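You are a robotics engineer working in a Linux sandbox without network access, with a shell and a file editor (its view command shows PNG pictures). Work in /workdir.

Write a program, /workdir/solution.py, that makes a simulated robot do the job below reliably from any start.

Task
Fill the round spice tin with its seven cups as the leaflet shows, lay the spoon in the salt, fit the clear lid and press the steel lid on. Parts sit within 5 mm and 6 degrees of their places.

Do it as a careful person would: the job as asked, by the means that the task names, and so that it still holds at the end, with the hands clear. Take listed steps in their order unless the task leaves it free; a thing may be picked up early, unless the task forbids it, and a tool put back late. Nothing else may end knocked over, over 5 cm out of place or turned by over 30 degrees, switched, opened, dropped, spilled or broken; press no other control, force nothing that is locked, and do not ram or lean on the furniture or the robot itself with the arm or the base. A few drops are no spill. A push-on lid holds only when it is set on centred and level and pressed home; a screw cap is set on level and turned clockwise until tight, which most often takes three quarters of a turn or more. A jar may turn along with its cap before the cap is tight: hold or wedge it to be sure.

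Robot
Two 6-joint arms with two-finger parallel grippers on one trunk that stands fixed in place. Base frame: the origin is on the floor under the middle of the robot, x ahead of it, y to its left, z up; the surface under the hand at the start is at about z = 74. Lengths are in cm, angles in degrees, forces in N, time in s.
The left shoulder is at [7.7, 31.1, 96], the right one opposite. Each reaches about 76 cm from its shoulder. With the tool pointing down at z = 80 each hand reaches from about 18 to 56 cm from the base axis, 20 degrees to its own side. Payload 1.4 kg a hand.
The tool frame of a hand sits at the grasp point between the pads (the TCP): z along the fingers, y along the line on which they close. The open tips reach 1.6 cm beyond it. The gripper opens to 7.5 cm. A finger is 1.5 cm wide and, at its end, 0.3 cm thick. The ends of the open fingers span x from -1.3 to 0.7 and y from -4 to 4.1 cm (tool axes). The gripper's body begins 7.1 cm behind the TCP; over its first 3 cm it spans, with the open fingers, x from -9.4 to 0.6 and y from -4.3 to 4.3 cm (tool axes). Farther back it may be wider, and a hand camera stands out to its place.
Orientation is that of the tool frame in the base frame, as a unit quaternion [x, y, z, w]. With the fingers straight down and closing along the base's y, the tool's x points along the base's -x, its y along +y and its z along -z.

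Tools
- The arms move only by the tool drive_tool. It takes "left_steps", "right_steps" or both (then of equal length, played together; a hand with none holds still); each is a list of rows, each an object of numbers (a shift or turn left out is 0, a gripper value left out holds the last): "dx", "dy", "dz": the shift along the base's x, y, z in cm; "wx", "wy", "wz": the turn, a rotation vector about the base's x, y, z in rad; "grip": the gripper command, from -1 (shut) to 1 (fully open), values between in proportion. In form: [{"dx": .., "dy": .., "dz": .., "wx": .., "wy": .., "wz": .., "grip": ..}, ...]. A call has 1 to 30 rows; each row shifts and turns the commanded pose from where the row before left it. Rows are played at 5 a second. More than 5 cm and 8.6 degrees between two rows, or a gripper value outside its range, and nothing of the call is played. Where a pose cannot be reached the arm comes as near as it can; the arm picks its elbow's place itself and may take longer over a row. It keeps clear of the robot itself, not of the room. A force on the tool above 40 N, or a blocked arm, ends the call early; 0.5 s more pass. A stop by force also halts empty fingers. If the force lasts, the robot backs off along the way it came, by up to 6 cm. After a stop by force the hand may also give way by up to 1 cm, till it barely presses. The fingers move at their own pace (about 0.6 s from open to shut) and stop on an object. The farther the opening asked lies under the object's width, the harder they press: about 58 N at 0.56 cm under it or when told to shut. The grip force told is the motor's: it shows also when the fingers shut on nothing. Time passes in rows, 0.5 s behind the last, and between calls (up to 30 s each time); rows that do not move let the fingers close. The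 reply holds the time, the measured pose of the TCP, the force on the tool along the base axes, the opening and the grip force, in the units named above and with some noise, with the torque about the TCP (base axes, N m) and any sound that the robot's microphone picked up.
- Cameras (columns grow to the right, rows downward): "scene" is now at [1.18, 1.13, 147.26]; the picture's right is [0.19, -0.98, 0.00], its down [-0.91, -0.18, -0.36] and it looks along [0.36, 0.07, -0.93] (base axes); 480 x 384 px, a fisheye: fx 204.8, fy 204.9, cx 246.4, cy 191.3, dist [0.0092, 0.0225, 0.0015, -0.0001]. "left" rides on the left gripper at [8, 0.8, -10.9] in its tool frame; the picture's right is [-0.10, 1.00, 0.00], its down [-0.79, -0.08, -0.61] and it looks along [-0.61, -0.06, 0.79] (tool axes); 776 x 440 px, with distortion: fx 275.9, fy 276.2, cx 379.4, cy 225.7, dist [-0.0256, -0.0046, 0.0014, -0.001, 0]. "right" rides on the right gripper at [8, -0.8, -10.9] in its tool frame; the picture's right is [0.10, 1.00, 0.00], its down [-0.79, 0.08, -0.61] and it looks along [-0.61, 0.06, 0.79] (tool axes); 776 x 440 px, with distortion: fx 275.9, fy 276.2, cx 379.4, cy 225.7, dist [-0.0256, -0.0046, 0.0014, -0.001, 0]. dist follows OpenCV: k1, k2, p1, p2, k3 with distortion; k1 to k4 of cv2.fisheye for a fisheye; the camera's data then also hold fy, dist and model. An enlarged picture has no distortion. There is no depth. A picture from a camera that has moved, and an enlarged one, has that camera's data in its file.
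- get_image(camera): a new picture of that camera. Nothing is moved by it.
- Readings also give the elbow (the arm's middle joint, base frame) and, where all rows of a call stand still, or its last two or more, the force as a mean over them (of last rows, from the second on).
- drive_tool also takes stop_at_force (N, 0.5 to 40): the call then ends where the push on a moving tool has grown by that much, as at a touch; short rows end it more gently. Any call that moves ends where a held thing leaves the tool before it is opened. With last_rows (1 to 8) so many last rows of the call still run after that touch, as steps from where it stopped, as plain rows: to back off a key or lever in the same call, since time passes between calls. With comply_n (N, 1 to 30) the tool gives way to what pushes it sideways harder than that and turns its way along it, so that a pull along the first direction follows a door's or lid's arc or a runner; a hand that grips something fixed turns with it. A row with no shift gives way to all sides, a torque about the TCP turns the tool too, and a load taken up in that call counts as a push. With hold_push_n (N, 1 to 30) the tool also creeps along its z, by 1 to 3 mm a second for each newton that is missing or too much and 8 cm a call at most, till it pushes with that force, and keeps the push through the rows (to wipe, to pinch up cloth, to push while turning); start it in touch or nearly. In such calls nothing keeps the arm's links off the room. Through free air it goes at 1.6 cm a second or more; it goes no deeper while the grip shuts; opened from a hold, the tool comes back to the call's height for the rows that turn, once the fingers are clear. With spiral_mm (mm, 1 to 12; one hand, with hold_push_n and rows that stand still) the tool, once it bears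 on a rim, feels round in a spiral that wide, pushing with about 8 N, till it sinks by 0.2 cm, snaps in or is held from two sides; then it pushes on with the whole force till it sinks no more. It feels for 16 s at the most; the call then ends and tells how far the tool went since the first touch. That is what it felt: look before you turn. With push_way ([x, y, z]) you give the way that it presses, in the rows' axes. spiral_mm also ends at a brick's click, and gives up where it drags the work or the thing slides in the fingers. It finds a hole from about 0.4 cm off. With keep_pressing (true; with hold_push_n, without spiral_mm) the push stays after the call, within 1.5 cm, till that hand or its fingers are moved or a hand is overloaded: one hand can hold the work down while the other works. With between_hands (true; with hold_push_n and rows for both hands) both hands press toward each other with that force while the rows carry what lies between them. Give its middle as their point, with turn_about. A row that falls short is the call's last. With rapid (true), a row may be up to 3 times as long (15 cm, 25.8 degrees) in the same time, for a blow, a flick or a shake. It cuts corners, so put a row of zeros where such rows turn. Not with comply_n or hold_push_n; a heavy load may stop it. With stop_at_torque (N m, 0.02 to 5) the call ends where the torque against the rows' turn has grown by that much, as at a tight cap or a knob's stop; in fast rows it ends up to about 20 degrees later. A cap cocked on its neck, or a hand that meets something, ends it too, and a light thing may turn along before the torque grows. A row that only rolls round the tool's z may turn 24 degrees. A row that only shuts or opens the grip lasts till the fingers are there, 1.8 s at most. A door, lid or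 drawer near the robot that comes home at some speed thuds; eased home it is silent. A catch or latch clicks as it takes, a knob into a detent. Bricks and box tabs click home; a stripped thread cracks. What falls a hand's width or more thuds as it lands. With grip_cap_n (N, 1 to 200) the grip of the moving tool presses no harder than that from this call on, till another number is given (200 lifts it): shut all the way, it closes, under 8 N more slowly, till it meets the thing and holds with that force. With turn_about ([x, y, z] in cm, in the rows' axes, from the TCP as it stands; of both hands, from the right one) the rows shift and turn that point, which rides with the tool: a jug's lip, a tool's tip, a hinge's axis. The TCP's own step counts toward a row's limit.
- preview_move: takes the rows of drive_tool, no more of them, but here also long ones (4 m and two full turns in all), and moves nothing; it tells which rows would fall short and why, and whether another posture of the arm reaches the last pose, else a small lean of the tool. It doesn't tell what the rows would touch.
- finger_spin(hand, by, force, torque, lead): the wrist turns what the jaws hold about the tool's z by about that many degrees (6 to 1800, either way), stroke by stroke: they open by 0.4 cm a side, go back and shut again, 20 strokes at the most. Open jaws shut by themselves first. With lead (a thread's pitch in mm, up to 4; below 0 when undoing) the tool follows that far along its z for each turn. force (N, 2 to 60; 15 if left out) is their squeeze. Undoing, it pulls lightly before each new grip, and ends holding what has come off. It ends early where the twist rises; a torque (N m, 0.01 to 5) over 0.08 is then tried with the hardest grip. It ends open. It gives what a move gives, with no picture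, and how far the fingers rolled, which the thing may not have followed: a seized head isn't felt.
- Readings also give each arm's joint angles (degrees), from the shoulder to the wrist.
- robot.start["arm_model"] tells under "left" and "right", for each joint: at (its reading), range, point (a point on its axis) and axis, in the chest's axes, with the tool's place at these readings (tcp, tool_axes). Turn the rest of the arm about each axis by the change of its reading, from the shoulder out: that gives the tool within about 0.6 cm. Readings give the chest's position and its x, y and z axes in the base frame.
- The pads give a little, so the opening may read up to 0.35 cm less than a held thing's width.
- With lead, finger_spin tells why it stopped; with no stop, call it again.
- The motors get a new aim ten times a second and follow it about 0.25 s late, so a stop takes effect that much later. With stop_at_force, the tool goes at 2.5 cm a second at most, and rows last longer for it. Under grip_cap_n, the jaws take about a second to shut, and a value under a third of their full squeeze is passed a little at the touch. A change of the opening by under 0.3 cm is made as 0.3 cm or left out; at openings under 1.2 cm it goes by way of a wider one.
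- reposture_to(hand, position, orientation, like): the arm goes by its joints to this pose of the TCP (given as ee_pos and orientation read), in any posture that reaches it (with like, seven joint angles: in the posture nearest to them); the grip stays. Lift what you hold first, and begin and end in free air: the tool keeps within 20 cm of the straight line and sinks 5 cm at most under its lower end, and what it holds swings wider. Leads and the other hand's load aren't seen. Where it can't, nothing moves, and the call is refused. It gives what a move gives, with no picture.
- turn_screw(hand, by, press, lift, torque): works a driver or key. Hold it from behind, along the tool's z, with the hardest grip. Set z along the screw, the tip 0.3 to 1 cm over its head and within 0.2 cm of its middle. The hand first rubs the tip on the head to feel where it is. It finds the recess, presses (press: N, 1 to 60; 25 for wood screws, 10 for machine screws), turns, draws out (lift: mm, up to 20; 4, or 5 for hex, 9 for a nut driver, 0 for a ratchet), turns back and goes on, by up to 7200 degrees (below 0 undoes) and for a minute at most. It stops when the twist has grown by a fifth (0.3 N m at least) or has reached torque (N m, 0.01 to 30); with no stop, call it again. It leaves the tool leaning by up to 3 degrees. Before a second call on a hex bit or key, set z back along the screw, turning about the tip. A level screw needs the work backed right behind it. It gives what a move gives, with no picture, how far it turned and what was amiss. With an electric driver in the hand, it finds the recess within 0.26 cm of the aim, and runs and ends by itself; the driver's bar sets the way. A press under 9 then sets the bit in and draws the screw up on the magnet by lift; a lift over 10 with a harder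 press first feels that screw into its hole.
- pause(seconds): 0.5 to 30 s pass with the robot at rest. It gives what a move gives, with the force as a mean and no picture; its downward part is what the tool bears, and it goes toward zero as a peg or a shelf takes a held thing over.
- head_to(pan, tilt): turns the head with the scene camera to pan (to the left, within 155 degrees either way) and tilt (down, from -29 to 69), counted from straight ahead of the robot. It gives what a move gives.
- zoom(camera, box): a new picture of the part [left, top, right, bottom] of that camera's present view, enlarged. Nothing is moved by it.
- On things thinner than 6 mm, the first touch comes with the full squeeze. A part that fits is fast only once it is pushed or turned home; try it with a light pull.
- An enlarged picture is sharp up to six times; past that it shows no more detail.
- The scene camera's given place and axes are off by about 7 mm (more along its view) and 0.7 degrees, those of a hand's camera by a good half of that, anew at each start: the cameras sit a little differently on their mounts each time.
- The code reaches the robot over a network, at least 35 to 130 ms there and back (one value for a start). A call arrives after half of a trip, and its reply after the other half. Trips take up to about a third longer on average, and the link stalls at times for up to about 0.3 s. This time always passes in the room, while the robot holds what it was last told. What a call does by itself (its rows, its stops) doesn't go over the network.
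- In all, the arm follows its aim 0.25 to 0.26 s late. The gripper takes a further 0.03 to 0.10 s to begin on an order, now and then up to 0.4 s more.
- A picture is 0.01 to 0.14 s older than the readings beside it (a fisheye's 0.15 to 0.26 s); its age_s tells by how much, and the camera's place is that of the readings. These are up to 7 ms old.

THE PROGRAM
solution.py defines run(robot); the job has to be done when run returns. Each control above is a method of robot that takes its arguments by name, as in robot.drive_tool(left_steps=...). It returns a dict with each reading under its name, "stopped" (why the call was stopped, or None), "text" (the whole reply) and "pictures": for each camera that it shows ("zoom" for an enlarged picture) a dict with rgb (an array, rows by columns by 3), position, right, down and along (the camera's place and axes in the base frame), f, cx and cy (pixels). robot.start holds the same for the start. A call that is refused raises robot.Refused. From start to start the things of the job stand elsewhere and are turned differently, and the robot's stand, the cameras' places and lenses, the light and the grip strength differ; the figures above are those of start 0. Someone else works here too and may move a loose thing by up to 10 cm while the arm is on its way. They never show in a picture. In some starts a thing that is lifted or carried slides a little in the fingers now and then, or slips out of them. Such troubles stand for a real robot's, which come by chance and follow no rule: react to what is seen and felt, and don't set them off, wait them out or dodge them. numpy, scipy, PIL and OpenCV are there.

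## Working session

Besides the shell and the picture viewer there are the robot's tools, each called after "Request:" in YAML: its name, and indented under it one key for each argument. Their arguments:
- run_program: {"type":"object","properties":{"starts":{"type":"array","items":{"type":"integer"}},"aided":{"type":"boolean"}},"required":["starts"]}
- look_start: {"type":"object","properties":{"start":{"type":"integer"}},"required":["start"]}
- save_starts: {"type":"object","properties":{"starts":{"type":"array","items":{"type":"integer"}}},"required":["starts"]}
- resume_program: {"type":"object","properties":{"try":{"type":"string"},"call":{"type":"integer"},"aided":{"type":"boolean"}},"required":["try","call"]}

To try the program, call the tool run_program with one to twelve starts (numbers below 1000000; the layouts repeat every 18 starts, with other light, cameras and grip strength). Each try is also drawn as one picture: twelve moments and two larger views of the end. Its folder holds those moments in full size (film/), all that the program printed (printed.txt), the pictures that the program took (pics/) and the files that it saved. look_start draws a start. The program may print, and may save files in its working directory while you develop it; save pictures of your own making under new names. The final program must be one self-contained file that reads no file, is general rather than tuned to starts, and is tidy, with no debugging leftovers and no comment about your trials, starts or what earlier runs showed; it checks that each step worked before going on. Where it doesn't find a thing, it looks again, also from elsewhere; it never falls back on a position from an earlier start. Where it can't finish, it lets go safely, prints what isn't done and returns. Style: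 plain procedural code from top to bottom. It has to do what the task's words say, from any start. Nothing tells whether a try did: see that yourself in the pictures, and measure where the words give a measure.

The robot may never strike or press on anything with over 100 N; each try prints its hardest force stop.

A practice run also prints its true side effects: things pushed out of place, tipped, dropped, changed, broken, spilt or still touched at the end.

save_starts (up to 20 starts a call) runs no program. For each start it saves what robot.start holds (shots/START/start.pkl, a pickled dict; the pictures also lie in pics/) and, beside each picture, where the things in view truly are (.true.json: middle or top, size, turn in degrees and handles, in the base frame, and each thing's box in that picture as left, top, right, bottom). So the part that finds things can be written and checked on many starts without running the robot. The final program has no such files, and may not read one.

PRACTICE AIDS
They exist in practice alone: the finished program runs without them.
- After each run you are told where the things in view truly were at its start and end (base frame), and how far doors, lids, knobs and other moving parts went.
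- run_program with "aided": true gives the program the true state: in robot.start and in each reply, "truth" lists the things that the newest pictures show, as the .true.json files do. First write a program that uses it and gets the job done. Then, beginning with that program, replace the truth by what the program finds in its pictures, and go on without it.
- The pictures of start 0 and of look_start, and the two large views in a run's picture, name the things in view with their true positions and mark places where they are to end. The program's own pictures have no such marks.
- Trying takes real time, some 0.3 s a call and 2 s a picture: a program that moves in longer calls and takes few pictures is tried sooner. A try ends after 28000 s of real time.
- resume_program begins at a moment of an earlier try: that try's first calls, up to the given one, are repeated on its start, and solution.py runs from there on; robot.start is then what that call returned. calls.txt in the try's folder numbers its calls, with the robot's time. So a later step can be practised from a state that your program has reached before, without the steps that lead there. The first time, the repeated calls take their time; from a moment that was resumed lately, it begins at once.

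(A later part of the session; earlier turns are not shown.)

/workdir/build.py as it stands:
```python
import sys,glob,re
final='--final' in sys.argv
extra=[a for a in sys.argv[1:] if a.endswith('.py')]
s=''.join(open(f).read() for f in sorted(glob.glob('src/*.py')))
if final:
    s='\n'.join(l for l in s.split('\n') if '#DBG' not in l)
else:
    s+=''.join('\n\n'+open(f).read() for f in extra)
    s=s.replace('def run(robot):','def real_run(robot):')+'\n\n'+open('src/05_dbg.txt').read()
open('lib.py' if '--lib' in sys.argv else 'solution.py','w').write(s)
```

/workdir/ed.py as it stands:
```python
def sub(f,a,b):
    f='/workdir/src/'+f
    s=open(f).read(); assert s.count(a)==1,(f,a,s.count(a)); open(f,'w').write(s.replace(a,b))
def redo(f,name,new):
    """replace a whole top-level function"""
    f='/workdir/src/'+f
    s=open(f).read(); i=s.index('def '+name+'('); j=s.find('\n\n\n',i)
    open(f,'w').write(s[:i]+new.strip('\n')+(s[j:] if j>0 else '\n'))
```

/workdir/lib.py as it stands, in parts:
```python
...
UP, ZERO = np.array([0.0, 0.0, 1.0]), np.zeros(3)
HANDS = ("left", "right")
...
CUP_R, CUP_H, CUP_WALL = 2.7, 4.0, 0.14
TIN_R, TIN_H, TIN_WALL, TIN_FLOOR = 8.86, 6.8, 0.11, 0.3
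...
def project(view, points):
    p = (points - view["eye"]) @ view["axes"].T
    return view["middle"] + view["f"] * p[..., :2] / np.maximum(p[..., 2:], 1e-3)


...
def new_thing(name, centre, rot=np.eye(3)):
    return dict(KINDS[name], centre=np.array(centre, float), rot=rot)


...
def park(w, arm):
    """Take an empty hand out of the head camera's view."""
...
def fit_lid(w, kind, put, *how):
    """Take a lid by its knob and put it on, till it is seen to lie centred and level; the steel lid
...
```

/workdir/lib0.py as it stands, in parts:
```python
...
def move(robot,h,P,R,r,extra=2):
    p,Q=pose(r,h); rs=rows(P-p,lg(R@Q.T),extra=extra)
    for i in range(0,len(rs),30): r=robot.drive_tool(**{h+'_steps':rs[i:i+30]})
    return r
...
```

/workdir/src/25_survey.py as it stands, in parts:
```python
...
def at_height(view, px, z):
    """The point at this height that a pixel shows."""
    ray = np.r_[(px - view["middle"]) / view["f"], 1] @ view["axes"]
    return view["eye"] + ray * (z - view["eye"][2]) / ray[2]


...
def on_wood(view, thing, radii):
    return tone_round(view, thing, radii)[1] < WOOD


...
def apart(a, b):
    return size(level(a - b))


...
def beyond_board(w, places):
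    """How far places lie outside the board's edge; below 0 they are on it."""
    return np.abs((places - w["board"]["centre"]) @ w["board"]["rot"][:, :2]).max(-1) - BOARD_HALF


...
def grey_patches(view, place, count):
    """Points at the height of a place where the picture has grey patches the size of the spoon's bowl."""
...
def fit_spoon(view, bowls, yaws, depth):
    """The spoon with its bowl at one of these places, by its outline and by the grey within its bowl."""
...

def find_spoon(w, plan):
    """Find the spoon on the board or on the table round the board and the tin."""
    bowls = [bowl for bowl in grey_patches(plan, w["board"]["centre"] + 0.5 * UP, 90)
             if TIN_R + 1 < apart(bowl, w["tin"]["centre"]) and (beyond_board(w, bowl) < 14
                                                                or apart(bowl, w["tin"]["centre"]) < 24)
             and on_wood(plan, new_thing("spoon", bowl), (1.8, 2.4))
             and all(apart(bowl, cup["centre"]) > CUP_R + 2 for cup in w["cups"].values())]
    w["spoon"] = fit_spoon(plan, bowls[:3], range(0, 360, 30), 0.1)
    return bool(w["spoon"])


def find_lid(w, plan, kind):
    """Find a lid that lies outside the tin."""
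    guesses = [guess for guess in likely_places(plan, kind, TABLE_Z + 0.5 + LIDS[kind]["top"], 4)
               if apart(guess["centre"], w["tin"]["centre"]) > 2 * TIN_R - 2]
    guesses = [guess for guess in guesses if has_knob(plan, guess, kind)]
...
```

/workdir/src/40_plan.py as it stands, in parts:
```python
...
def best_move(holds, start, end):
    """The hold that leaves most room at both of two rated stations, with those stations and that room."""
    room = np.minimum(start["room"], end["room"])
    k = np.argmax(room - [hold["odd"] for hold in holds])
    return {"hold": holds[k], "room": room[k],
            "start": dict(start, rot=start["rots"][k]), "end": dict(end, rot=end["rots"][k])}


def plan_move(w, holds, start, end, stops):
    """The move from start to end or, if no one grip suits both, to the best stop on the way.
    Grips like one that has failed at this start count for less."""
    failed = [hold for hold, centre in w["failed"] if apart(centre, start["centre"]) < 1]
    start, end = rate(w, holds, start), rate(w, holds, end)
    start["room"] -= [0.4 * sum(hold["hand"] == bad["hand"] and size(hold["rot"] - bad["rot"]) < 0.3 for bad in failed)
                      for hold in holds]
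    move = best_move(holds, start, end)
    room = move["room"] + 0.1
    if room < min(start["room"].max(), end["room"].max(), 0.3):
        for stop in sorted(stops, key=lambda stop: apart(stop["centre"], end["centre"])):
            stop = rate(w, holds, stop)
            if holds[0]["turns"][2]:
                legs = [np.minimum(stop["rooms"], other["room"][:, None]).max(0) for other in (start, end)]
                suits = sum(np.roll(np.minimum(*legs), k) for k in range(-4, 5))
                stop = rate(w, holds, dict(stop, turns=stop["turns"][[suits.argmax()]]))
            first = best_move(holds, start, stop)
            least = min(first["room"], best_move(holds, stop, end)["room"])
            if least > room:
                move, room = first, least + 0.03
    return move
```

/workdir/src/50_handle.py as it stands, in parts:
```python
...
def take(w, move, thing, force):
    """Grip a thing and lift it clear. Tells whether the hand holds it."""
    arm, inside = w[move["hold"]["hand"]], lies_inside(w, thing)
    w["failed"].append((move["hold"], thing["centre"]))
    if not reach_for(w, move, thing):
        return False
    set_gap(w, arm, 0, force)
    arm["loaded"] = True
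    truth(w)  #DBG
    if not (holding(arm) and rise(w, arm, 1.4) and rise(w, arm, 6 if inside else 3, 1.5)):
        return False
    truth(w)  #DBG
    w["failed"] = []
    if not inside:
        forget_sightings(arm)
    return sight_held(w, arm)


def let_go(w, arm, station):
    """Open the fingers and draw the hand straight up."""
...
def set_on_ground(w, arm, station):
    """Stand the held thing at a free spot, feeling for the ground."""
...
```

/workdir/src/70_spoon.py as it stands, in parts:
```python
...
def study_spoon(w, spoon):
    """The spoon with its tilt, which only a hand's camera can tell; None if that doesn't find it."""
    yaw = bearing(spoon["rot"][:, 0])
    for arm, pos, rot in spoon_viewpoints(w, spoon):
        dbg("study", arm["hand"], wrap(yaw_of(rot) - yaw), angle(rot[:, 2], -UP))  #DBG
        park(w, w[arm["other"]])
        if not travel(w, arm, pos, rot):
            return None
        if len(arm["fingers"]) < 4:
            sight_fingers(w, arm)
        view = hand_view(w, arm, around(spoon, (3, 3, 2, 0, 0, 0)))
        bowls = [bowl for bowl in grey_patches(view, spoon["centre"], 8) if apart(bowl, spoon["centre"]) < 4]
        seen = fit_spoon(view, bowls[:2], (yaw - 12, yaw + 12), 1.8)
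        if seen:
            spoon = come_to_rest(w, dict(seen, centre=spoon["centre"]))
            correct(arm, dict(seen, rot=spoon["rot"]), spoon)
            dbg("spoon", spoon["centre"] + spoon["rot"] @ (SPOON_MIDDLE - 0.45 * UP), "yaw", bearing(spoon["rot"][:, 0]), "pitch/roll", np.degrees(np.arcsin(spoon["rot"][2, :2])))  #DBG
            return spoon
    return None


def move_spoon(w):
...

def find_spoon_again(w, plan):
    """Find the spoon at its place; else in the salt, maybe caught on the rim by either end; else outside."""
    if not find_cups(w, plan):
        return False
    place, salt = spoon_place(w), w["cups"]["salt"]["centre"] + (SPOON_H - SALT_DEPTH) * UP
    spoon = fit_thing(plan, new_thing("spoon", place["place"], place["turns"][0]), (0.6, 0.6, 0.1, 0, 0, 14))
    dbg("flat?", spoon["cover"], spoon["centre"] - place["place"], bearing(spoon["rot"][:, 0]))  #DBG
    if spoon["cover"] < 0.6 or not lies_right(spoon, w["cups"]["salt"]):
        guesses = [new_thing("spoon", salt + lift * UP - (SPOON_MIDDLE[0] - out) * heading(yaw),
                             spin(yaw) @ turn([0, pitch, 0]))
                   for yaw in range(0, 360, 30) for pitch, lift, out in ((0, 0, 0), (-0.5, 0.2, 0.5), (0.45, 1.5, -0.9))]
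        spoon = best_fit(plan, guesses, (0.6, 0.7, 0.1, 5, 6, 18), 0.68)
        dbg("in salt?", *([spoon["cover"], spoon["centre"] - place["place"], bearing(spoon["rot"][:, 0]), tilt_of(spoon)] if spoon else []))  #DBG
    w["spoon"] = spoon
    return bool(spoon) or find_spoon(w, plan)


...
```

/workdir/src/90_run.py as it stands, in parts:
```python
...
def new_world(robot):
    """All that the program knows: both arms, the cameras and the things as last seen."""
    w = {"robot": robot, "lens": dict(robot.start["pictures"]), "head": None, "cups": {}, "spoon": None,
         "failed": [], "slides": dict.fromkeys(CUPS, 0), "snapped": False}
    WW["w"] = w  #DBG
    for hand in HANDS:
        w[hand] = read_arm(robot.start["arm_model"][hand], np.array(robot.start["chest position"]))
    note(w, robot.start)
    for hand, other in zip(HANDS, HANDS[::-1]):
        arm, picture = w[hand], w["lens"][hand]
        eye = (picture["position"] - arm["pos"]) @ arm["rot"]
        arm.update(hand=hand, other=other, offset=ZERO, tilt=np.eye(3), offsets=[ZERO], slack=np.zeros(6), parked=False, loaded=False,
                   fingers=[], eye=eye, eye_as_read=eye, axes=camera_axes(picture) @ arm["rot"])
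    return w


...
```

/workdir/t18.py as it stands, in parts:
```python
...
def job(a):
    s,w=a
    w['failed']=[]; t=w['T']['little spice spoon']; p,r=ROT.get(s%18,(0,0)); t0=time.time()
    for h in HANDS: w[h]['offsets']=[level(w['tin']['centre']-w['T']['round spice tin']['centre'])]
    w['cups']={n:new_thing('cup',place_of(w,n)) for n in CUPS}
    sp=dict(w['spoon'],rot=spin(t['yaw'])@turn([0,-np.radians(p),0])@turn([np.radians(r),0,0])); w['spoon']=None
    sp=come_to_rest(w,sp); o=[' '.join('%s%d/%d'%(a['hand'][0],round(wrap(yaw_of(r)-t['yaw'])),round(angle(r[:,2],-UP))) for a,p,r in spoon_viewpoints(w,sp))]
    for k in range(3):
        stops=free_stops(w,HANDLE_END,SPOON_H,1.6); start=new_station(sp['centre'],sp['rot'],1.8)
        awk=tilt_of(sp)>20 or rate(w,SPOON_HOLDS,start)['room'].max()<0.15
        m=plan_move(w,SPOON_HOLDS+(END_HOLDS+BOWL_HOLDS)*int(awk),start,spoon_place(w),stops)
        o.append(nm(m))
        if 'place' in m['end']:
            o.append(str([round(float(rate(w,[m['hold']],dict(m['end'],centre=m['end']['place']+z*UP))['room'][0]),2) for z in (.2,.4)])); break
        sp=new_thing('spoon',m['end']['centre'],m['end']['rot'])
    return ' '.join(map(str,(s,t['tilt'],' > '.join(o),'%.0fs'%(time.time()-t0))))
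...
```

View /tmp/a.png

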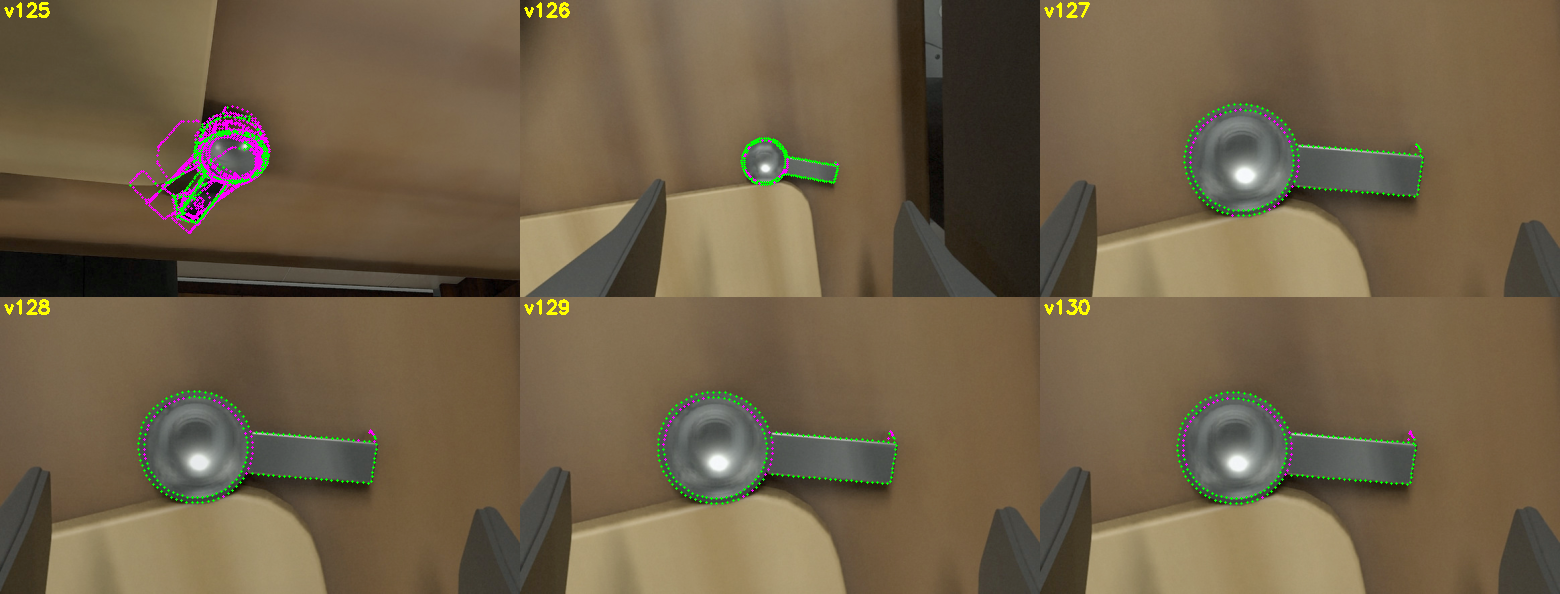

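```bash
cd /workdir && python3 - <<'EOF'
from ed import *
sub('40_plan.py','''    k = np.argmax(room - [hold["odd"] for hold in holds])''','''    k = np.argmax(room + 2 * np.minimum(room, 0) - [hold["odd"] for hold in holds])''')
sub('40_plan.py','''            least = min(first["room"], best_move(holds, stop, end)["room"])
''','''            least = np.sort([first["room"], best_move(holds, stop, end)["room"]]) @ [0.9, 0.1]
''')
redo('25_survey.py','find_spoon','''
def find_spoon(w, plan):
    """Find the spoon on the board or on the table round the board and the tin. A place where a hand's
    camera has looked for it in vain counts for less."""
    tin = w["tin"]["centre"]
    bowls = [bowl for bowl in grey_patches(plan, w["board"]["centre"] + 0.5 * UP, 90)
             if min(apart(bowl, tin), apart(at_height(plan, project(plan, bowl), tin[2]), tin)) > TIN_R + 0.8
             and (beyond_board(w, bowl) < 14 or apart(bowl, tin) < 24)
             and on_wood(plan, new_thing("spoon", bowl), (1.8, 2.4))
             and all(apart(bowl, cup["centre"]) > CUP_R + 2 for cup in w["cups"].values())]
    spoons = filter(None, (fit_spoon(plan, [bowl], range(0, 360, 30), 0.1) for bowl in bowls[:3]))
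    w["spoon"] = max(spoons, default=None, key=lambda spoon: spoon["cover"] - 0.15 * sum(
        apart(spoon["centre"], place) < 2 for place in w["no spoon"]))
    return bool(w["spoon"])
''')
sub('70_spoon.py','''            return spoon
    return None
''','''            return spoon
    w["no spoon"].append(spoon["centre"])
    return None
''')
sub('90_run.py','''"failed": [], ''','''"failed": [], "no spoon": [], ''')
EOF
python3 build.py --lib; ./lg.sh 029_start47 "==== spice tin lid" 60 150 | tail -32; python3 t18.py 12 10 6 2 9 13 5; ls t*.py; cat t11.py | head -30
```

```text
 974.5 v180 lid seen 0.81 tin 0.46 [-0.05 -0.03 -0. ]
 974.5 v180 fix [ 0.03 0.07 -0.07] [ 0.17 -0.12 -0. ] cover 0.95
 974.5 v180 stage 3.30 0.17 est [42.69 -7.94 84.54]
 974.5 v180 truth [42.8 -7.95 84.45] 0 133.00
 976.4 v181 lid seen 0.81 tin 0.45 [-0.06 -0.01 -0. ]
 976.4 v181 fix [ 0.03 -0.19 -0.04] [ 0.05 0.22 -0. ] cover 0.95
 976.4 v181 stage 3.30 0.21 est [42.56 -8.15 84.43]
 976.4 v181 truth [42.7 -8.15 84.35] 0 133.00
 982.2 v182 lid seen 0.80 tin 0.42 [-0.06 -0.03 -0. ]
 982.2 v182 fix [-0.14 0.04 0.14] [ 0. 0.85 -0. ] cover 0.95
 982.2 v182 stage 3.30 0.18 est [42.37 -7.89 84.86]
 982.2 v182 truth [42.6 -7.85 84.55] 0 133.00
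 987.9 v183 lid seen 0.78 tin 0.46 [-0.05 -0.03 0. ]
 987.9 v183 fix [-0. 0.05 0.03] [-0.25 -0.56 -0. ] cover 0.95
 987.9 v183 stage 3.30 0.15 est [42.58 -7.84 84.74]
 987.9 v183 truth [42.8 -7.85 84.45] 1 134.00
 998.7 v183 HELD UP 0.96
 998.7 v184 held [ 0.03 0.03 -0.01] [1.21 1.56 0. ] cover 0.99 2.08
 998.7 v184 lid down [0.02 0.04 0.86] [ 1.93 -0.38] [1.4, -0.3, 4.1]
 998.7 v184 truth [42.9 -8.05 81.85] 2 133.00
1001.9 v185 held [-0. -0.01 -0.01] [ 0.16 -0.14 -0. ] cover 0.99 2.08
1001.9 v185 lid down [-0.13 -0.01 0.21] [ 0.14 -0.05] [-0.5, 0.0, 1.4]
1001.9 v185 truth [42.6 -7.95 81.25] 0 134.00
1005.5 v185 HEARD snap
1005.5 v185 PRESS 8 [1.9, 0.7, 8.0] [-0.17 -0.02 0.48]
1008.9 v185 PRESS 12 [0.0, 0.2, 12.0] [-0.19 -0.01 0.45]
1015.0 v185 PRESS 2 [-3.1, -1.8, 4.8] [-0.17 0.01 0.53]
1015.0 v185 truth [42.5 -7.95 81.15] 0 133.00
1016.8 v185 truth [42.5 -7.95 81.15] 0 133.00
1021.9 v185 truth [42.5 -7.95 81.15] 0 133.00
1032.4 v186 ON TIN 0.93 [-0.15 0.02 0.02] 0.31 True
1032.4 v186 END mem 367 cpu 118.02
20 59 l-180/30 l140/30 l-140/30 r-60/35 > lE y90 p45 0.22 > l y0 p45 0.33 > [0.33, 0.33] 15s
2 59 l-180/30 l140/30 l-140/30 r-60/35 > lE y90 p45 0.22 > l y0 p45 0.33 > [0.33, 0.33] 15s
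5 0 l0/30 l40/30 l-40/30 l-80/30 > l y0 p10 -0.07 > r y-180 p5 0.34 > [0.34, 0.39] 17s
24 55 l0/30 l-40/30 r40/30 r120/30 > rB y150 p-40 -0.74 > r y0 p25 0.28 > [0.29, 0.29] 16s
6 55 l0/30 l-40/30 r40/30 r120/30 > rB y150 p-40 -0.74 > r y-180 p-10 0.45 > [0.45, 0.45] 16s
9 31 l0/30 l-160/30 r40/30 r-40/25 > l y-180 p10 0.13 > r y-180 p5 0.34 > [0.34, 0.39] 17s
10 15 l100/40 > lB y150 p-30 -0.06 > l y0 p35 0.21 > [0.31, 0.31] 18s
12 0 l40/35 r-20/40 l100/30 r-60/40 > rE y-90 p-5 -0.19 > r y-180 p0 0.40 > [0.4, 0.44] 12s
13 12 l0/30 l-160/30 l-40/30 r40/30 > rE y-90 p-5 0.05 > r y-180 p10 0.19 > [0.18, 0.17] 15s
t1.py
t10.py
t11.py
t12.py
t13.py
t14.py
t15.py
t16.py
t17.py
t18.py
t19.py
t2.py
t20.py
t21.py
t22.py
t23.py
t24.py
t25.py
t3.py
t30.py
t31.py
t32.py
t33.py
t34.py
t35.py
t36.py
t37.py
t38.py
t39.py
t4.py
t40.py
t41.py
t42.py
t43.py
t44.py
t45.py
t5.py
t6.py
t7.py
t8.py
t9.py
tab.py
from lib import *
import pickle,time,sys
from multiprocessing import Pool
def nm(m): h=m['hold']; return '%s%d %.2f'%(h['hand'][0],round(np.degrees(np.arcsin(-h['rot'][0,2]))),m['room'])
def job(a):
    s,w=a; w['failed']=[]; o=[]; t0=time.time()
    for name in CUPS:
        cup=w['cups'].pop(name); p=[]
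        for k in range(3):
            place=place_of(w,name)
            m=plan_move(w,CUP_HOLDS,cup_station(w,cup['centre'],cup['rot']),dict(cup_station(w,place+0.3*UP),place=place),free_stops(w,CUP_R,CUP_H,2))
            p.append(nm(m))
            if 'place' in m['end']: break
            cup=new_thing('cup',m['end']['centre'])
        w['cups'][name]=new_thing('cup',place); o.append('>'.join(p))
    return '%2d %s %s %.0fs'%(s,w['tin']['centre'][:2].round(0),' | '.join(o),time.time()-t0)
W={s%18:(s,w) for s,w in pickle.load(open('/tmp/worlds.pkl','rb'))}
print('\n'.join(Pool(2).map(job,[W[k] for k in sorted(W)])))
```

```bash
cd /workdir && sed -i "s/sp=dict(w\['spoon'\],rot=/sp=dict(new_thing('spoon',w['spoon']['centre']),rot=/" t18.py && python3 t18.py 12 10 6 2 9 13 5 16; python3 t11.py
```

```text
20 59 l-180/30 l140/30 l-140/30 r-60/35 > lE y90 p45 0.58 > l y0 p45 0.33 > [0.33, 0.33] 14s
2 59 l-180/30 l140/30 l-140/30 r-60/35 > lE y90 p30 0.47 > l y0 p45 0.33 > [0.33, 0.33] 14s
5 0 l0/30 l40/30 l-40/30 r120/40 > l y0 p25 0.50 > r y-180 p0 0.38 > [0.37, 0.36] 5s
24 55 l0/30 l-40/30 r40/30 r120/30 > rB y-30 p40 -0.06 > r y0 p30 0.20 > [0.2, 0.2] 15s
6 55 l0/30 l-40/30 r40/30 r120/30 > rB y-30 p40 0.09 > r y0 p30 0.20 > [0.2, 0.2] 14s
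9 31 l0/30 l-160/30 r40/30 r-40/25 > rE y90 p30 0.60 > l y0 p35 0.31 > [0.31, 0.31] 16s
10 15 l100/40 > rB y-180 p-30 0.17 > l y0 p40 0.19 > [0.32, 0.32] 17s
12 0 l40/35 r-20/40 l100/30 r-60/35 > rE y-90 p-30 0.04 > r y-180 p0 0.40 > [0.4, 0.44] 12s
13 12 l0/30 l-160/30 l-40/30 r40/30 > l y-180 p10 0.40 > r y-180 p10 0.19 > [0.18, 0.17] 4s
16 0 l-180/30 r0/30 r-40/30 l-140/30 > l y0 p-5 0.58 > l y0 p30 0.31 > [0.31, 0.31] 5s
 0 [ 44. -12.] l30 0.60 | r30 0.60 | l25 0.60>r35 0.38 | r35 0.38 | l15 0.60>r35 0.37 | l15 0.60>r5 0.32 | l15 0.60>r10 0.20 10s
 1 [ 49. -13.] r25 0.60 | l30 0.59>r10 0.60 | l55 0.52>r35 0.38 | l15 0.60>r35 0.38 | l25 0.60>r35 0.37 | l15 0.60>r5 0.32 | l20 0.60>r10 0.20 10s
 2 [54. -2.] l30 0.60 | l25 0.60>l20 0.28 | l25 0.60>r35 0.31 | l40 0.25 | l45 -0.05 | l15 0.60>r10 0.13 | l15 0.03 5s
 3 [43. -2.] l15 0.60 | l10 0.60 | l35 0.38 | l35 0.38 | l35 0.38 | l0 0.30 | l10 0.20 2s
 4 [43. -6.] r50 0.48 | l10 0.60 | l35 0.31 | l35 0.38 | l35 0.38 | l15 0.60>r5 0.32 | l10 0.20 4s
 5 [ 52. -12.] r15 0.60 | l30 0.60>r35 0.60 | l50 0.38>r35 0.38 | r35 0.38 | l50 0.58>r0 0.28 | l25 0.60>r5 0.32 | l25 0.60>r10 0.20 9s
 6 [ 51. -23.] r20 0.60 | r35 0.45 | l40 0.60>r35 0.38 | r35 0.38 | l50 0.55>r35 0.38 | r45 0.60>r5 0.32 | l40 0.60>r10 0.20 8s
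 7 [ 50. -24.] r20 0.60 | l45 0.60>r10 0.60 | l50 0.57>r35 0.38 | r35 0.38 | l45 0.58>r35 0.38 | r40 0.60>r5 0.32 | l40 0.60>r10 0.20 9s
 9 [49. -7.] r15 0.60 | l40 0.60>r30 0.60 | l15 0.60>r35 0.38 | r35 0.38 | l35 0.60>r5 0.32 | l15 0.60>r5 0.32 | l15 0.60>r10 0.20 14s
10 [ 37. -13.] r15 0.60 | l10 0.60 | l35 0.22 | r35 0.38 | l35 0.38 | l0 0.43>r0 0.33 | l10 0.20 4s
11 [40. -7.] l15 0.60 | l20 0.28 | l35 0.38 | l35 0.38 | l35 0.38 | l30 0.24 | l10 0.20 2s
12 [ 39. -25.] r15 0.60 | r10 0.60 | r35 0.38 | r35 0.38 | r35 0.38 | l15 0.60>r5 0.32 | r10 0.20 4s
13 [ 54. -13.] l45 0.60 | l50 0.60>r35 0.53 | l25 0.60>r35 0.37 | r35 0.38 | l45 0.60>r25 0.12 | l25 0.60>r5 0.32 | l20 0.60>r10 0.20 10s
14 [ 50. -12.] r25 0.60 | r40 0.25 | l45 0.60>r35 0.38 | r35 0.38 | l40 0.60>r35 0.37 | l20 0.60>r5 0.32 | l15 0.60>r10 0.20 9s
15 [50. -9.] r30 0.60 | l30 0.60>r30 0.60 | l20 0.59>r35 0.38 | l40 0.25 | l40 0.60>r5 0.31 | l15 0.60>r5 0.32 | l15 0.60>r10 0.20 12s
16 [43. -2.] l15 0.60 | l10 0.60 | l35 0.38 | l35 0.38 | l35 0.38 | l30 0.32 | l10 0.20 2s
17 [ 49. -17.] r25 0.60 | r35 0.54 | l35 0.60>r35 0.38 | r35 0.38 | l30 0.60>r35 0.38 | l30 0.60>r5 0.32 | l20 0.60>r10 0.20 9s
```

```bash
cd /workdir && python3 - <<'EOF'
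from ed import *
redo('90_run.py','run','''
def clear_hands(w):
    """Set down what a hand still holds where it took it from, and take both hands out of the way."""
    for hand in HANDS:
        arm = w[hand]
        if arm["loaded"]:
            set_on_ground(w, arm, arm["source"])
            let_go(w, arm, arm["source"])
        park(w, arm)


def run(robot):
    w = new_world(robot)
    steps = [("the cups in the tin", fill_tin),
             ("the spoon in the salt", lay_spoon),
             ("the clear lid fitted", lambda w: fit_lid(w, "clear lid", set_in_tin, ((6.5, 0.2), (3.3, 0.1)))),
             ("the steel lid pressed on", lambda w: fit_lid(w, "steel lid", set_on_rim))]
    try:
        while steps and steps[0][1](w):
            steps.pop(0)
    except robot.Refused as refusal:
        print("The robot refused a call:", refusal)
    clear_hands(w)
    print("Not done: " + ", ".join(name for name, _ in steps) if steps else "Done.")
''')
sub('50_handle.py','''    arm["loaded"] = True
''','''    arm.update(loaded=True, source=move["start"])
''')
EOF
python3 build.py && python3 -c "import solution"
```

```text
(no output)
```

Request:
run_program:
  starts: [78,74,55,57,59,61,63,67]

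```text
start 78: the program ran to its end; ended at 1319 s after 1007 calls; force stops 0; side effects: none; picture: runs/030_start78/film.png
truly, at the start (base frame, cm): round spice tin middle [51.7, -24.2, 77.4], turned -88.0 degrees; salt cup middle [50.0, -2.5, 76.8], turned -90.0 degrees; turmeric cup middle [41.0, 6.5, 76.8], turned -90.0 degrees; chilli cup middle [68.3, 16.8, 76.0], turned -66.0 degrees; fennel cup middle [59.0, -2.5, 76.8], turned -90.0 degrees; mustard cup middle [58.5, 4.7, 76.8], turned -100.0 degrees; coriander cup middle [51.9, 12.9, 76.8], turned -103.0 degrees; cumin cup middle [68.9, 7.4, 76.0], turned 161.0 degrees; little spice spoon middle [44.4, -8.1, 74.7], turned -1.0 degrees; clear inner lid middle [50.5, -69.1, 75.5], turned 147.0 degrees; spice tin lid middle [56.0, -46.8, 76.1], turned 178.0 degrees; square beech board middle [50.0, 6.5, 74.4], turned -90.0 degrees
truly, at the end (base frame, cm): round spice tin middle [51.7, -24.2, 77.4], turned -88.0 degrees; salt cup middle [51.8, -24.2, 76.3], turned -115.0 degrees; turmeric cup middle [57.6, -24.2, 76.3], turned -150.0 degrees; fennel cup middle [48.9, -19.1, 76.3], turned -20.0 degrees; mustard cup middle [46.0, -24.1, 76.3], turned -145.0 degrees; coriander cup middle [48.8, -29.2, 76.3], turned -137.0 degrees; little spice spoon middle [51.9, -24.2, 76.9], turned -91.0 degrees; spice tin lid middle [51.7, -24.2, 81.4], turned -157.0 degrees
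Done.

start 74: the program ran to its end; ended at 1226 s after 990 calls; force stops 0; side effects: none; picture: runs/030_start74/film.png
truly, at the start (base frame, cm): round spice tin middle [53.5, -2.0, 77.4], turned -90.0 degrees; salt cup middle [50.0, 17.5, 76.8], turned -90.0 degrees; turmeric cup middle [41.0, 26.5, 76.8], turned -90.0 degrees; chilli cup middle [59.0, 35.5, 76.8], turned -90.0 degrees; fennel cup middle [59.0, 17.5, 76.8], turned -90.0 degrees; mustard cup middle [52.9, 43.3, 76.0], turned -12.0 degrees; coriander cup middle [41.3, 40.3, 76.8], turned -9.0 degrees; cumin cup middle [63.4, 27.3, 76.8], turned -18.0 degrees; little spice spoon middle [39.7, 12.4, 75.0], turned 157.0 degrees; clear inner lid middle [39.8, -49.3, 75.5], turned 8.0 degrees; spice tin lid middle [54.7, -24.9, 76.1], turned 91.0 degrees; square beech board middle [50.0, 26.5, 74.4], turned -90.0 degrees; grey drying mat middle [50.1, -33.4, 74.2], turned -89.0 degrees
truly, at the end (base frame, cm): round spice tin middle [53.5, -2.0, 77.4], turned -90.0 degrees; salt cup middle [53.6, -2.2, 76.3], turned -109.0 degrees; turmeric cup middle [59.4, -2.0, 76.3], turned -88.0 degrees; fennel cup middle [50.5, 2.9, 76.3], turned -135.0 degrees; mustard cup middle [47.9, -2.0, 76.3], turned -29.0 degrees; coriander cup middle [50.7, -6.8, 76.3], turned -48.0 degrees; cumin cup middle [56.5, -6.9, 76.3], turned -71.0 degrees; little spice spoon middle [53.5, -2.1, 76.9], turned -92.0 degrees; clear inner lid middle [53.6, -1.9, 79.3], turned 70.0 degrees; spice tin lid middle [53.5, -2.0, 81.4], turned 116.0 degrees
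Done.

start 55: the program ran to its end; ended at 1324 s after 999 calls; force stops 0; side effects: none; picture: runs/030_start55/film.png
truly, at the start (base frame, cm): round spice tin middle [49.1, -12.8, 77.4], turned -84.0 degrees; salt cup middle [34.3, 18.3, 76.5], turned -48.0 degrees; turmeric cup middle [47.7, 31.9, 76.5], turned 2.0 degrees; chilli cup middle [66.3, 16.6, 76.4], turned -93.0 degrees; fennel cup middle [59.0, 7.5, 76.8], turned -90.0 degrees; mustard cup middle [57.6, 28.3, 76.8], turned -31.0 degrees; coriander cup middle [50.7, 19.7, 76.8], turned 88.0 degrees; cumin cup middle [59.0, 16.5, 76.8], turned -90.0 degrees; little spice spoon middle [40.2, 5.7, 75.2], turned -105.0 degrees; clear inner lid middle [47.0, -58.9, 75.5], turned -140.0 degrees; spice tin lid middle [53.7, -33.9, 76.1], turned -179.0 degrees; square beech board middle [50.0, 16.5, 74.4], turned -90.0 degrees; grey drying mat middle [52.9, -44.2, 74.2], turned -92.0 degrees
truly, at the end (base frame, cm): round spice tin middle [49.1, -12.8, 77.4], turned -84.0 degrees; salt cup middle [49.3, -12.7, 76.3], turned -83.0 degrees; fennel cup middle [46.5, -7.7, 76.3], turned -18.0 degrees; coriander cup middle [46.1, -17.7, 76.3], turned 125.0 degrees; little spice spoon middle [49.3, -12.8, 76.9], turned -90.0 degrees; spice tin lid middle [49.1, -12.8, 81.4], turned -169.0 degrees
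Done.

start 57: the program ran to its end; ended at 973 s after 831 calls; force stops 0; side effects: none; picture: runs/030_start57/film.png
truly, at the start (base frame, cm): round spice tin middle [43.5, -2.0, 77.4], turned -90.0 degrees; salt cup middle [40.0, 17.5, 76.8], turned -90.0 degrees; turmeric cup middle [29.5, 27.7, 76.8], turned 2.0 degrees; chilli cup middle [58.4, 36.9, 76.0], turned -141.0 degrees; fennel cup middle [49.0, 17.5, 76.8], turned -90.0 degrees; mustard cup middle [37.0, 41.7, 76.5], turned 172.0 degrees; coriander cup middle [27.6, 42.9, 76.4], turned -69.0 degrees; cumin cup middle [58.4, 24.2, 76.0], turned 138.0 degrees; little spice spoon middle [34.4, 17.5, 75.2], turned -90.0 degrees; clear inner lid middle [37.0, -45.9, 75.5], turned 67.0 degrees; spice tin lid middle [42.9, -24.3, 76.1], turned 86.0 degrees; grey drying mat middle [37.6, -32.5, 74.2], turned -94.0 degrees; square beech board middle [40.0, 26.5, 74.4], turned -90.0 degrees
truly, at the end (base frame, cm): round spice tin middle [43.5, -2.0, 77.4], turned -90.0 degrees; salt cup middle [43.7, -2.0, 76.3], turned -113.0 degrees; turmeric cup middle [49.3, -2.2, 76.3], turned -74.0 degrees; chilli cup middle [46.6, 3.0, 76.3], turned -102.0 degrees; fennel cup middle [40.6, 2.8, 76.3], turned -135.0 degrees; mustard cup middle [37.7, -1.9, 76.3], turned 137.0 degrees; coriander cup middle [40.7, -6.9, 76.3], turned -45.0 degrees; cumin cup middle [46.3, -7.0, 76.3], turned 55.0 degrees; little spice spoon middle [43.6, -2.0, 76.9], turned -91.0 degrees; clear inner lid middle [43.7, -1.9, 79.3], turned 128.0 degrees; spice tin lid middle [43.5, -2.0, 81.4], turned 113.0 degrees; grey drying mat middle [37.6, -32.5, 74.2], turned -94.0 degrees; square beech board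 middle [40.0, 26.5, 74.4], turned -90.0 degrees
Done.

start 59: the program ran to its end; ended at 1429 s after 1081 calls; force stops 0; side effects: none; picture: runs/030_start59/film.png
truly, at the start (base frame, cm): round spice tin middle [51.3, -13.2, 77.4], turned -85.0 degrees; salt cup middle [39.3, 0.8, 76.5], turned 168.0 degrees; turmeric cup middle [38.3, 19.4, 76.8], turned 0.0 degrees; chilli cup middle [65.0, 26.8, 76.6], turned -36.0 degrees; fennel cup middle [59.0, 7.5, 76.8], turned -90.0 degrees; mustard cup middle [39.8, 29.1, 76.8], turned 52.0 degrees; coriander cup middle [49.7, 20.9, 76.8], turned 39.0 degrees; cumin cup middle [66.2, 16.0, 76.4], turned 127.0 degrees; little spice spoon middle [50.5, 9.7, 75.2], turned -30.0 degrees; clear inner lid middle [52.4, -57.7, 75.5], turned -178.0 degrees; spice tin lid middle [57.1, -37.8, 76.1], turned 81.0 degrees; square beech board middle [50.0, 16.5, 74.4], turned -90.0 degrees
truly, at the end (base frame, cm): round spice tin middle [51.4, -13.2, 77.4], turned -85.0 degrees; salt cup middle [51.6, -13.2, 76.3], turned 173.0 degrees; turmeric cup middle [57.3, -13.4, 76.3], turned -67.0 degrees; chilli cup middle [54.4, -8.2, 76.3], turned -59.0 degrees; fennel cup middle [48.6, -8.3, 76.3], turned -43.0 degrees; mustard cup middle [45.6, -13.2, 76.3], turned 0.0 degrees; coriander cup middle [48.5, -18.0, 76.3], turned 61.0 degrees; cumin cup middle [54.2, -18.3, 76.3], turned -9.0 degrees; little spice spoon middle [51.6, -13.3, 76.9], turned -89.0 degrees; clear inner lid middle [51.4, -13.2, 79.3], turned -153.0 degrees; spice tin lid middle [51.4, -13.2, 81.4], turned 111.0 degrees; grey drying mat middle [51.0, -45.4, 74.2], turned -99.0 degrees
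Done.

start 61: the program ran to its end; ended at 1223 s after 946 calls; force stops 0; side effects: none; picture: runs/030_start61/film.png
truly, at the start (base frame, cm): round spice tin middle [50.5, -23.7, 77.4], turned -90.0 degrees; salt cup middle [49.9, -0.6, 76.8], turned -90.0 degrees; turmeric cup middle [38.6, 10.6, 76.8], turned -172.0 degrees; chilli cup middle [70.3, 12.7, 76.0], turned -151.0 degrees; fennel cup middle [63.2, 1.5, 76.8], turned -180.0 degrees; mustard cup middle [38.2, 21.0, 76.8], turned -169.0 degrees; coriander cup middle [50.4, 12.9, 76.8], turned -56.0 degrees; cumin cup middle [58.9, 8.4, 76.8], turned -90.0 degrees; little spice spoon middle [43.1, -4.7, 75.2], turned -128.0 degrees; clear inner lid middle [41.9, -71.8, 75.5], turned 173.0 degrees; spice tin lid middle [53.1, -49.2, 76.1], turned 21.0 degrees
truly, at the end (base frame, cm): round spice tin middle [50.5, -23.7, 77.4], turned -90.0 degrees; salt cup middle [50.6, -23.9, 76.3], turned -115.0 degrees; turmeric cup middle [56.4, -23.8, 76.3], turned 123.0 degrees; fennel cup middle [47.8, -18.8, 76.3], turned 88.0 degrees; mustard cup middle [44.8, -23.8, 76.3], turned 114.0 degrees; coriander cup middle [47.7, -28.7, 76.3], turned 5.0 degrees; cumin cup middle [53.5, -28.7, 76.3], turned 125.0 degrees; little spice spoon middle [50.6, -24.0, 76.9], turned -90.0 degrees; spice tin lid middle [50.5, -23.7, 81.4], turned 51.0 degrees
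Done.

start 63: the program ran to its end; ended at 1426 s after 1081 calls; force stops 0; side effects: none; picture: runs/030_start63/film.png
truly, at the start (base frame, cm): round spice tin middle [48.5, -7.0, 77.4], turned -90.0 degrees; salt cup middle [40.9, 6.8, 76.7], turned -108.0 degrees; turmeric cup middle [36.0, 21.5, 76.8], turned -90.0 degrees; chilli cup middle [54.2, 27.2, 76.8], turned -143.0 degrees; fennel cup middle [61.6, 14.1, 76.3], turned 88.0 degrees; mustard cup middle [33.2, 37.5, 76.4], turned -119.0 degrees; coriander cup middle [51.1, 37.5, 76.4], turned 55.0 degrees; cumin cup middle [64.9, 25.6, 76.0], turned -87.0 degrees; little spice spoon middle [31.0, 15.2, 74.9], turned 48.0 degrees; clear inner lid middle [40.9, -55.5, 75.5], turned -106.0 degrees; spice tin lid middle [43.2, -30.8, 76.1], turned -147.0 degrees; grey drying mat middle [45.0, -38.1, 74.2], turned -90.0 degrees; square beech board middle [45.0, 21.5, 74.4], turned -90.0 degrees
truly, at the end (base frame, cm): round spice tin middle [48.5, -7.0, 77.4], turned -90.0 degrees; salt cup middle [48.6, -6.8, 76.3], turned 152.0 degrees; turmeric cup middle [54.2, -7.0, 76.3], turned -159.0 degrees; chilli cup middle [51.3, -1.9, 76.3], turned -154.0 degrees; fennel cup middle [45.7, -1.9, 76.3], turned 129.0 degrees; mustard cup middle [42.8, -6.9, 76.3], turned -150.0 degrees; coriander cup middle [45.7, -11.9, 76.3], turned 12.0 degrees; cumin cup middle [51.4, -11.9, 76.3], turned -61.0 degrees; little spice spoon middle [48.7, -6.7, 76.9], turned -90.0 degrees; clear inner lid middle [48.6, -6.9, 79.3], turned 21.0 degrees; spice tin lid middle [48.5, -7.0, 81.4], turned -122.0 degrees; grey drying mat middle [45.0, -38.1, 74.2], turned -90.0 degrees
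Done.

start 67: the program ran to its end; ended at 1561 s after 1289 calls; force stops 0; side effects: none; picture: runs/030_start67/film.png
truly, at the start (base frame, cm): round spice tin middle [53.5, -12.0, 77.4], turned -90.0 degrees; salt cup middle [57.2, 10.1, 76.8], turned -67.0 degrees; turmeric cup middle [45.0, 15.7, 76.8], turned -110.0 degrees; chilli cup middle [58.7, 21.1, 76.8], turned 94.0 degrees; fennel cup middle [66.6, 14.2, 76.3], turned -4.0 degrees; mustard cup middle [38.7, 24.7, 76.8], turned 64.0 degrees; coriander cup middle [49.5, 32.6, 76.4], turned 10.0 degrees; cumin cup middle [69.8, 24.5, 76.0], turned -133.0 degrees; little spice spoon middle [41.0, 2.3, 74.8], turned 41.0 degrees; clear inner lid middle [41.5, -59.7, 75.5], turned -74.0 degrees; spice tin lid middle [54.0, -32.4, 76.1], turned -91.0 degrees; square beech board middle [50.0, 16.5, 74.4], turned -90.0 degrees; grey drying mat middle [52.2, -43.2, 74.2], turned -92.0 degrees
truly, at the end (base frame, cm): round spice tin middle [53.6, -11.9, 77.4], turned -90.0 degrees; salt cup middle [53.6, -12.1, 76.3], turned -86.0 degrees; turmeric cup middle [59.5, -12.0, 76.3], turned -169.0 degrees; mustard cup middle [47.9, -12.0, 76.3], turned -18.0 degrees; coriander cup middle [50.7, -17.0, 76.3], turned -25.0 degrees; little spice spoon middle [53.6, -12.2, 76.9], turned -90.0 degrees; spice tin lid middle [53.6, -11.9, 81.4], turned -67.0 degrees; grey drying mat middle [52.2, -43.2, 74.2], turned -92.0 degrees
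Done.
```

View /workdir/runs/030_start55/film.png

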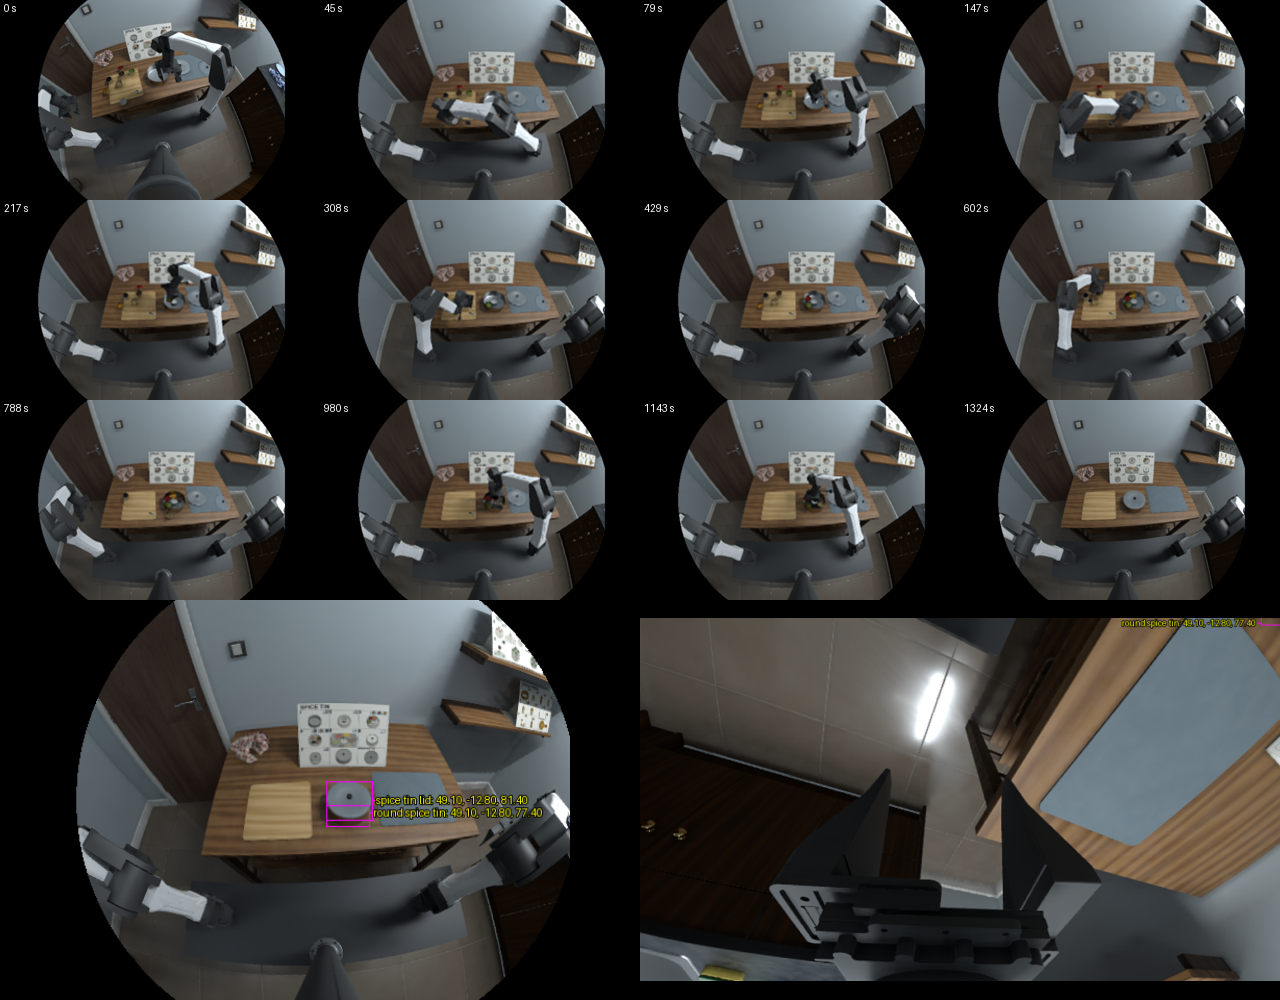

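```bash
cd /workdir; for r in 78 74 55 57 59 61 63 67; do echo == $r $(grep -c "====" runs/030_start$r/log.txt) moves; grep -E "HELD|NOT SEEN|FALLB|STOPPED|FAILED|AGAIN|HEARD|PRESS 1[79]|PRESS 2[0-9]" runs/030_start$r/log.txt | sed -E 's/ +/ /g' | cut -c1-130; done; ls runs/030_start55 runs/030_start55/film
```

```text
== 78 16 moves
1297.3 v195 HEARD snap
== 74 15 moves
 272.9 v50 NOT SEEN 0.11 [-0.8 0.15 -0.59]
 272.9 v51 NOT SEEN 0.17 [-1.14 1.41 -0.46]
1198.4 v201 HEARD snap
== 55 16 moves
1296.8 v190 HEARD snap
== 57 12 moves
 388.6 v83 STOPPED stopped in row 4 (left hand): the held thing left the tool; the commanded pose is now the measured one [-5.8, 1
 870.1 v173 STOPPED stopped in row 2 (right hand): the held thing left the tool; the commanded pose is now the measured one [-0.4,
 945.5 v185 HEARD snap
== 59 18 moves
 54.3 v4 NOT SEEN 0.03 [0.03 0.15 0.12]
 54.3 v5 NOT SEEN 0.20 [-2.19 1.22 0.66]
1402.5 v206 HEARD snap
== 61 15 moves
1196.9 v192 HEARD snap
== 63 16 moves
 788.7 v127 NOT SEEN 0.43 [-0.02 0.07 -0.01]
1398.4 v210 HEARD snap
== 67 18 moves
1377.6 v228 HELD UP 1.11
1379.8 v229 HELD UP 1.10
1381.9 v230 HELD UP 1.16
1384.1 v231 HELD UP 1.08
1394.3 v233 TIN AGAIN [0.03 0.01 0. ]
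1421.3 v238 HELD UP 1.37
1423.5 v239 HELD UP 1.24
1425.6 v240 HELD UP 1.22
1427.8 v241 HELD UP 1.24
1437.5 v243 TIN AGAIN [0.04 0.01 0. ]
1437.5 v243 FALLBACK
1534.7 v256 HEARD snap
runs/030_start55:
calls.txt
film
film.png
log.txt
pics
printed.txt
solution.py
views.pkl

runs/030_start55/film:
00_0s.png
01_45s.png
02_79s.png
03_147s.png
04_217s.png
05_308s.png
06_429s.png
07_602s.png
08_788s.png
09_980s.png
10_1143s.png
11_1324s.png
```

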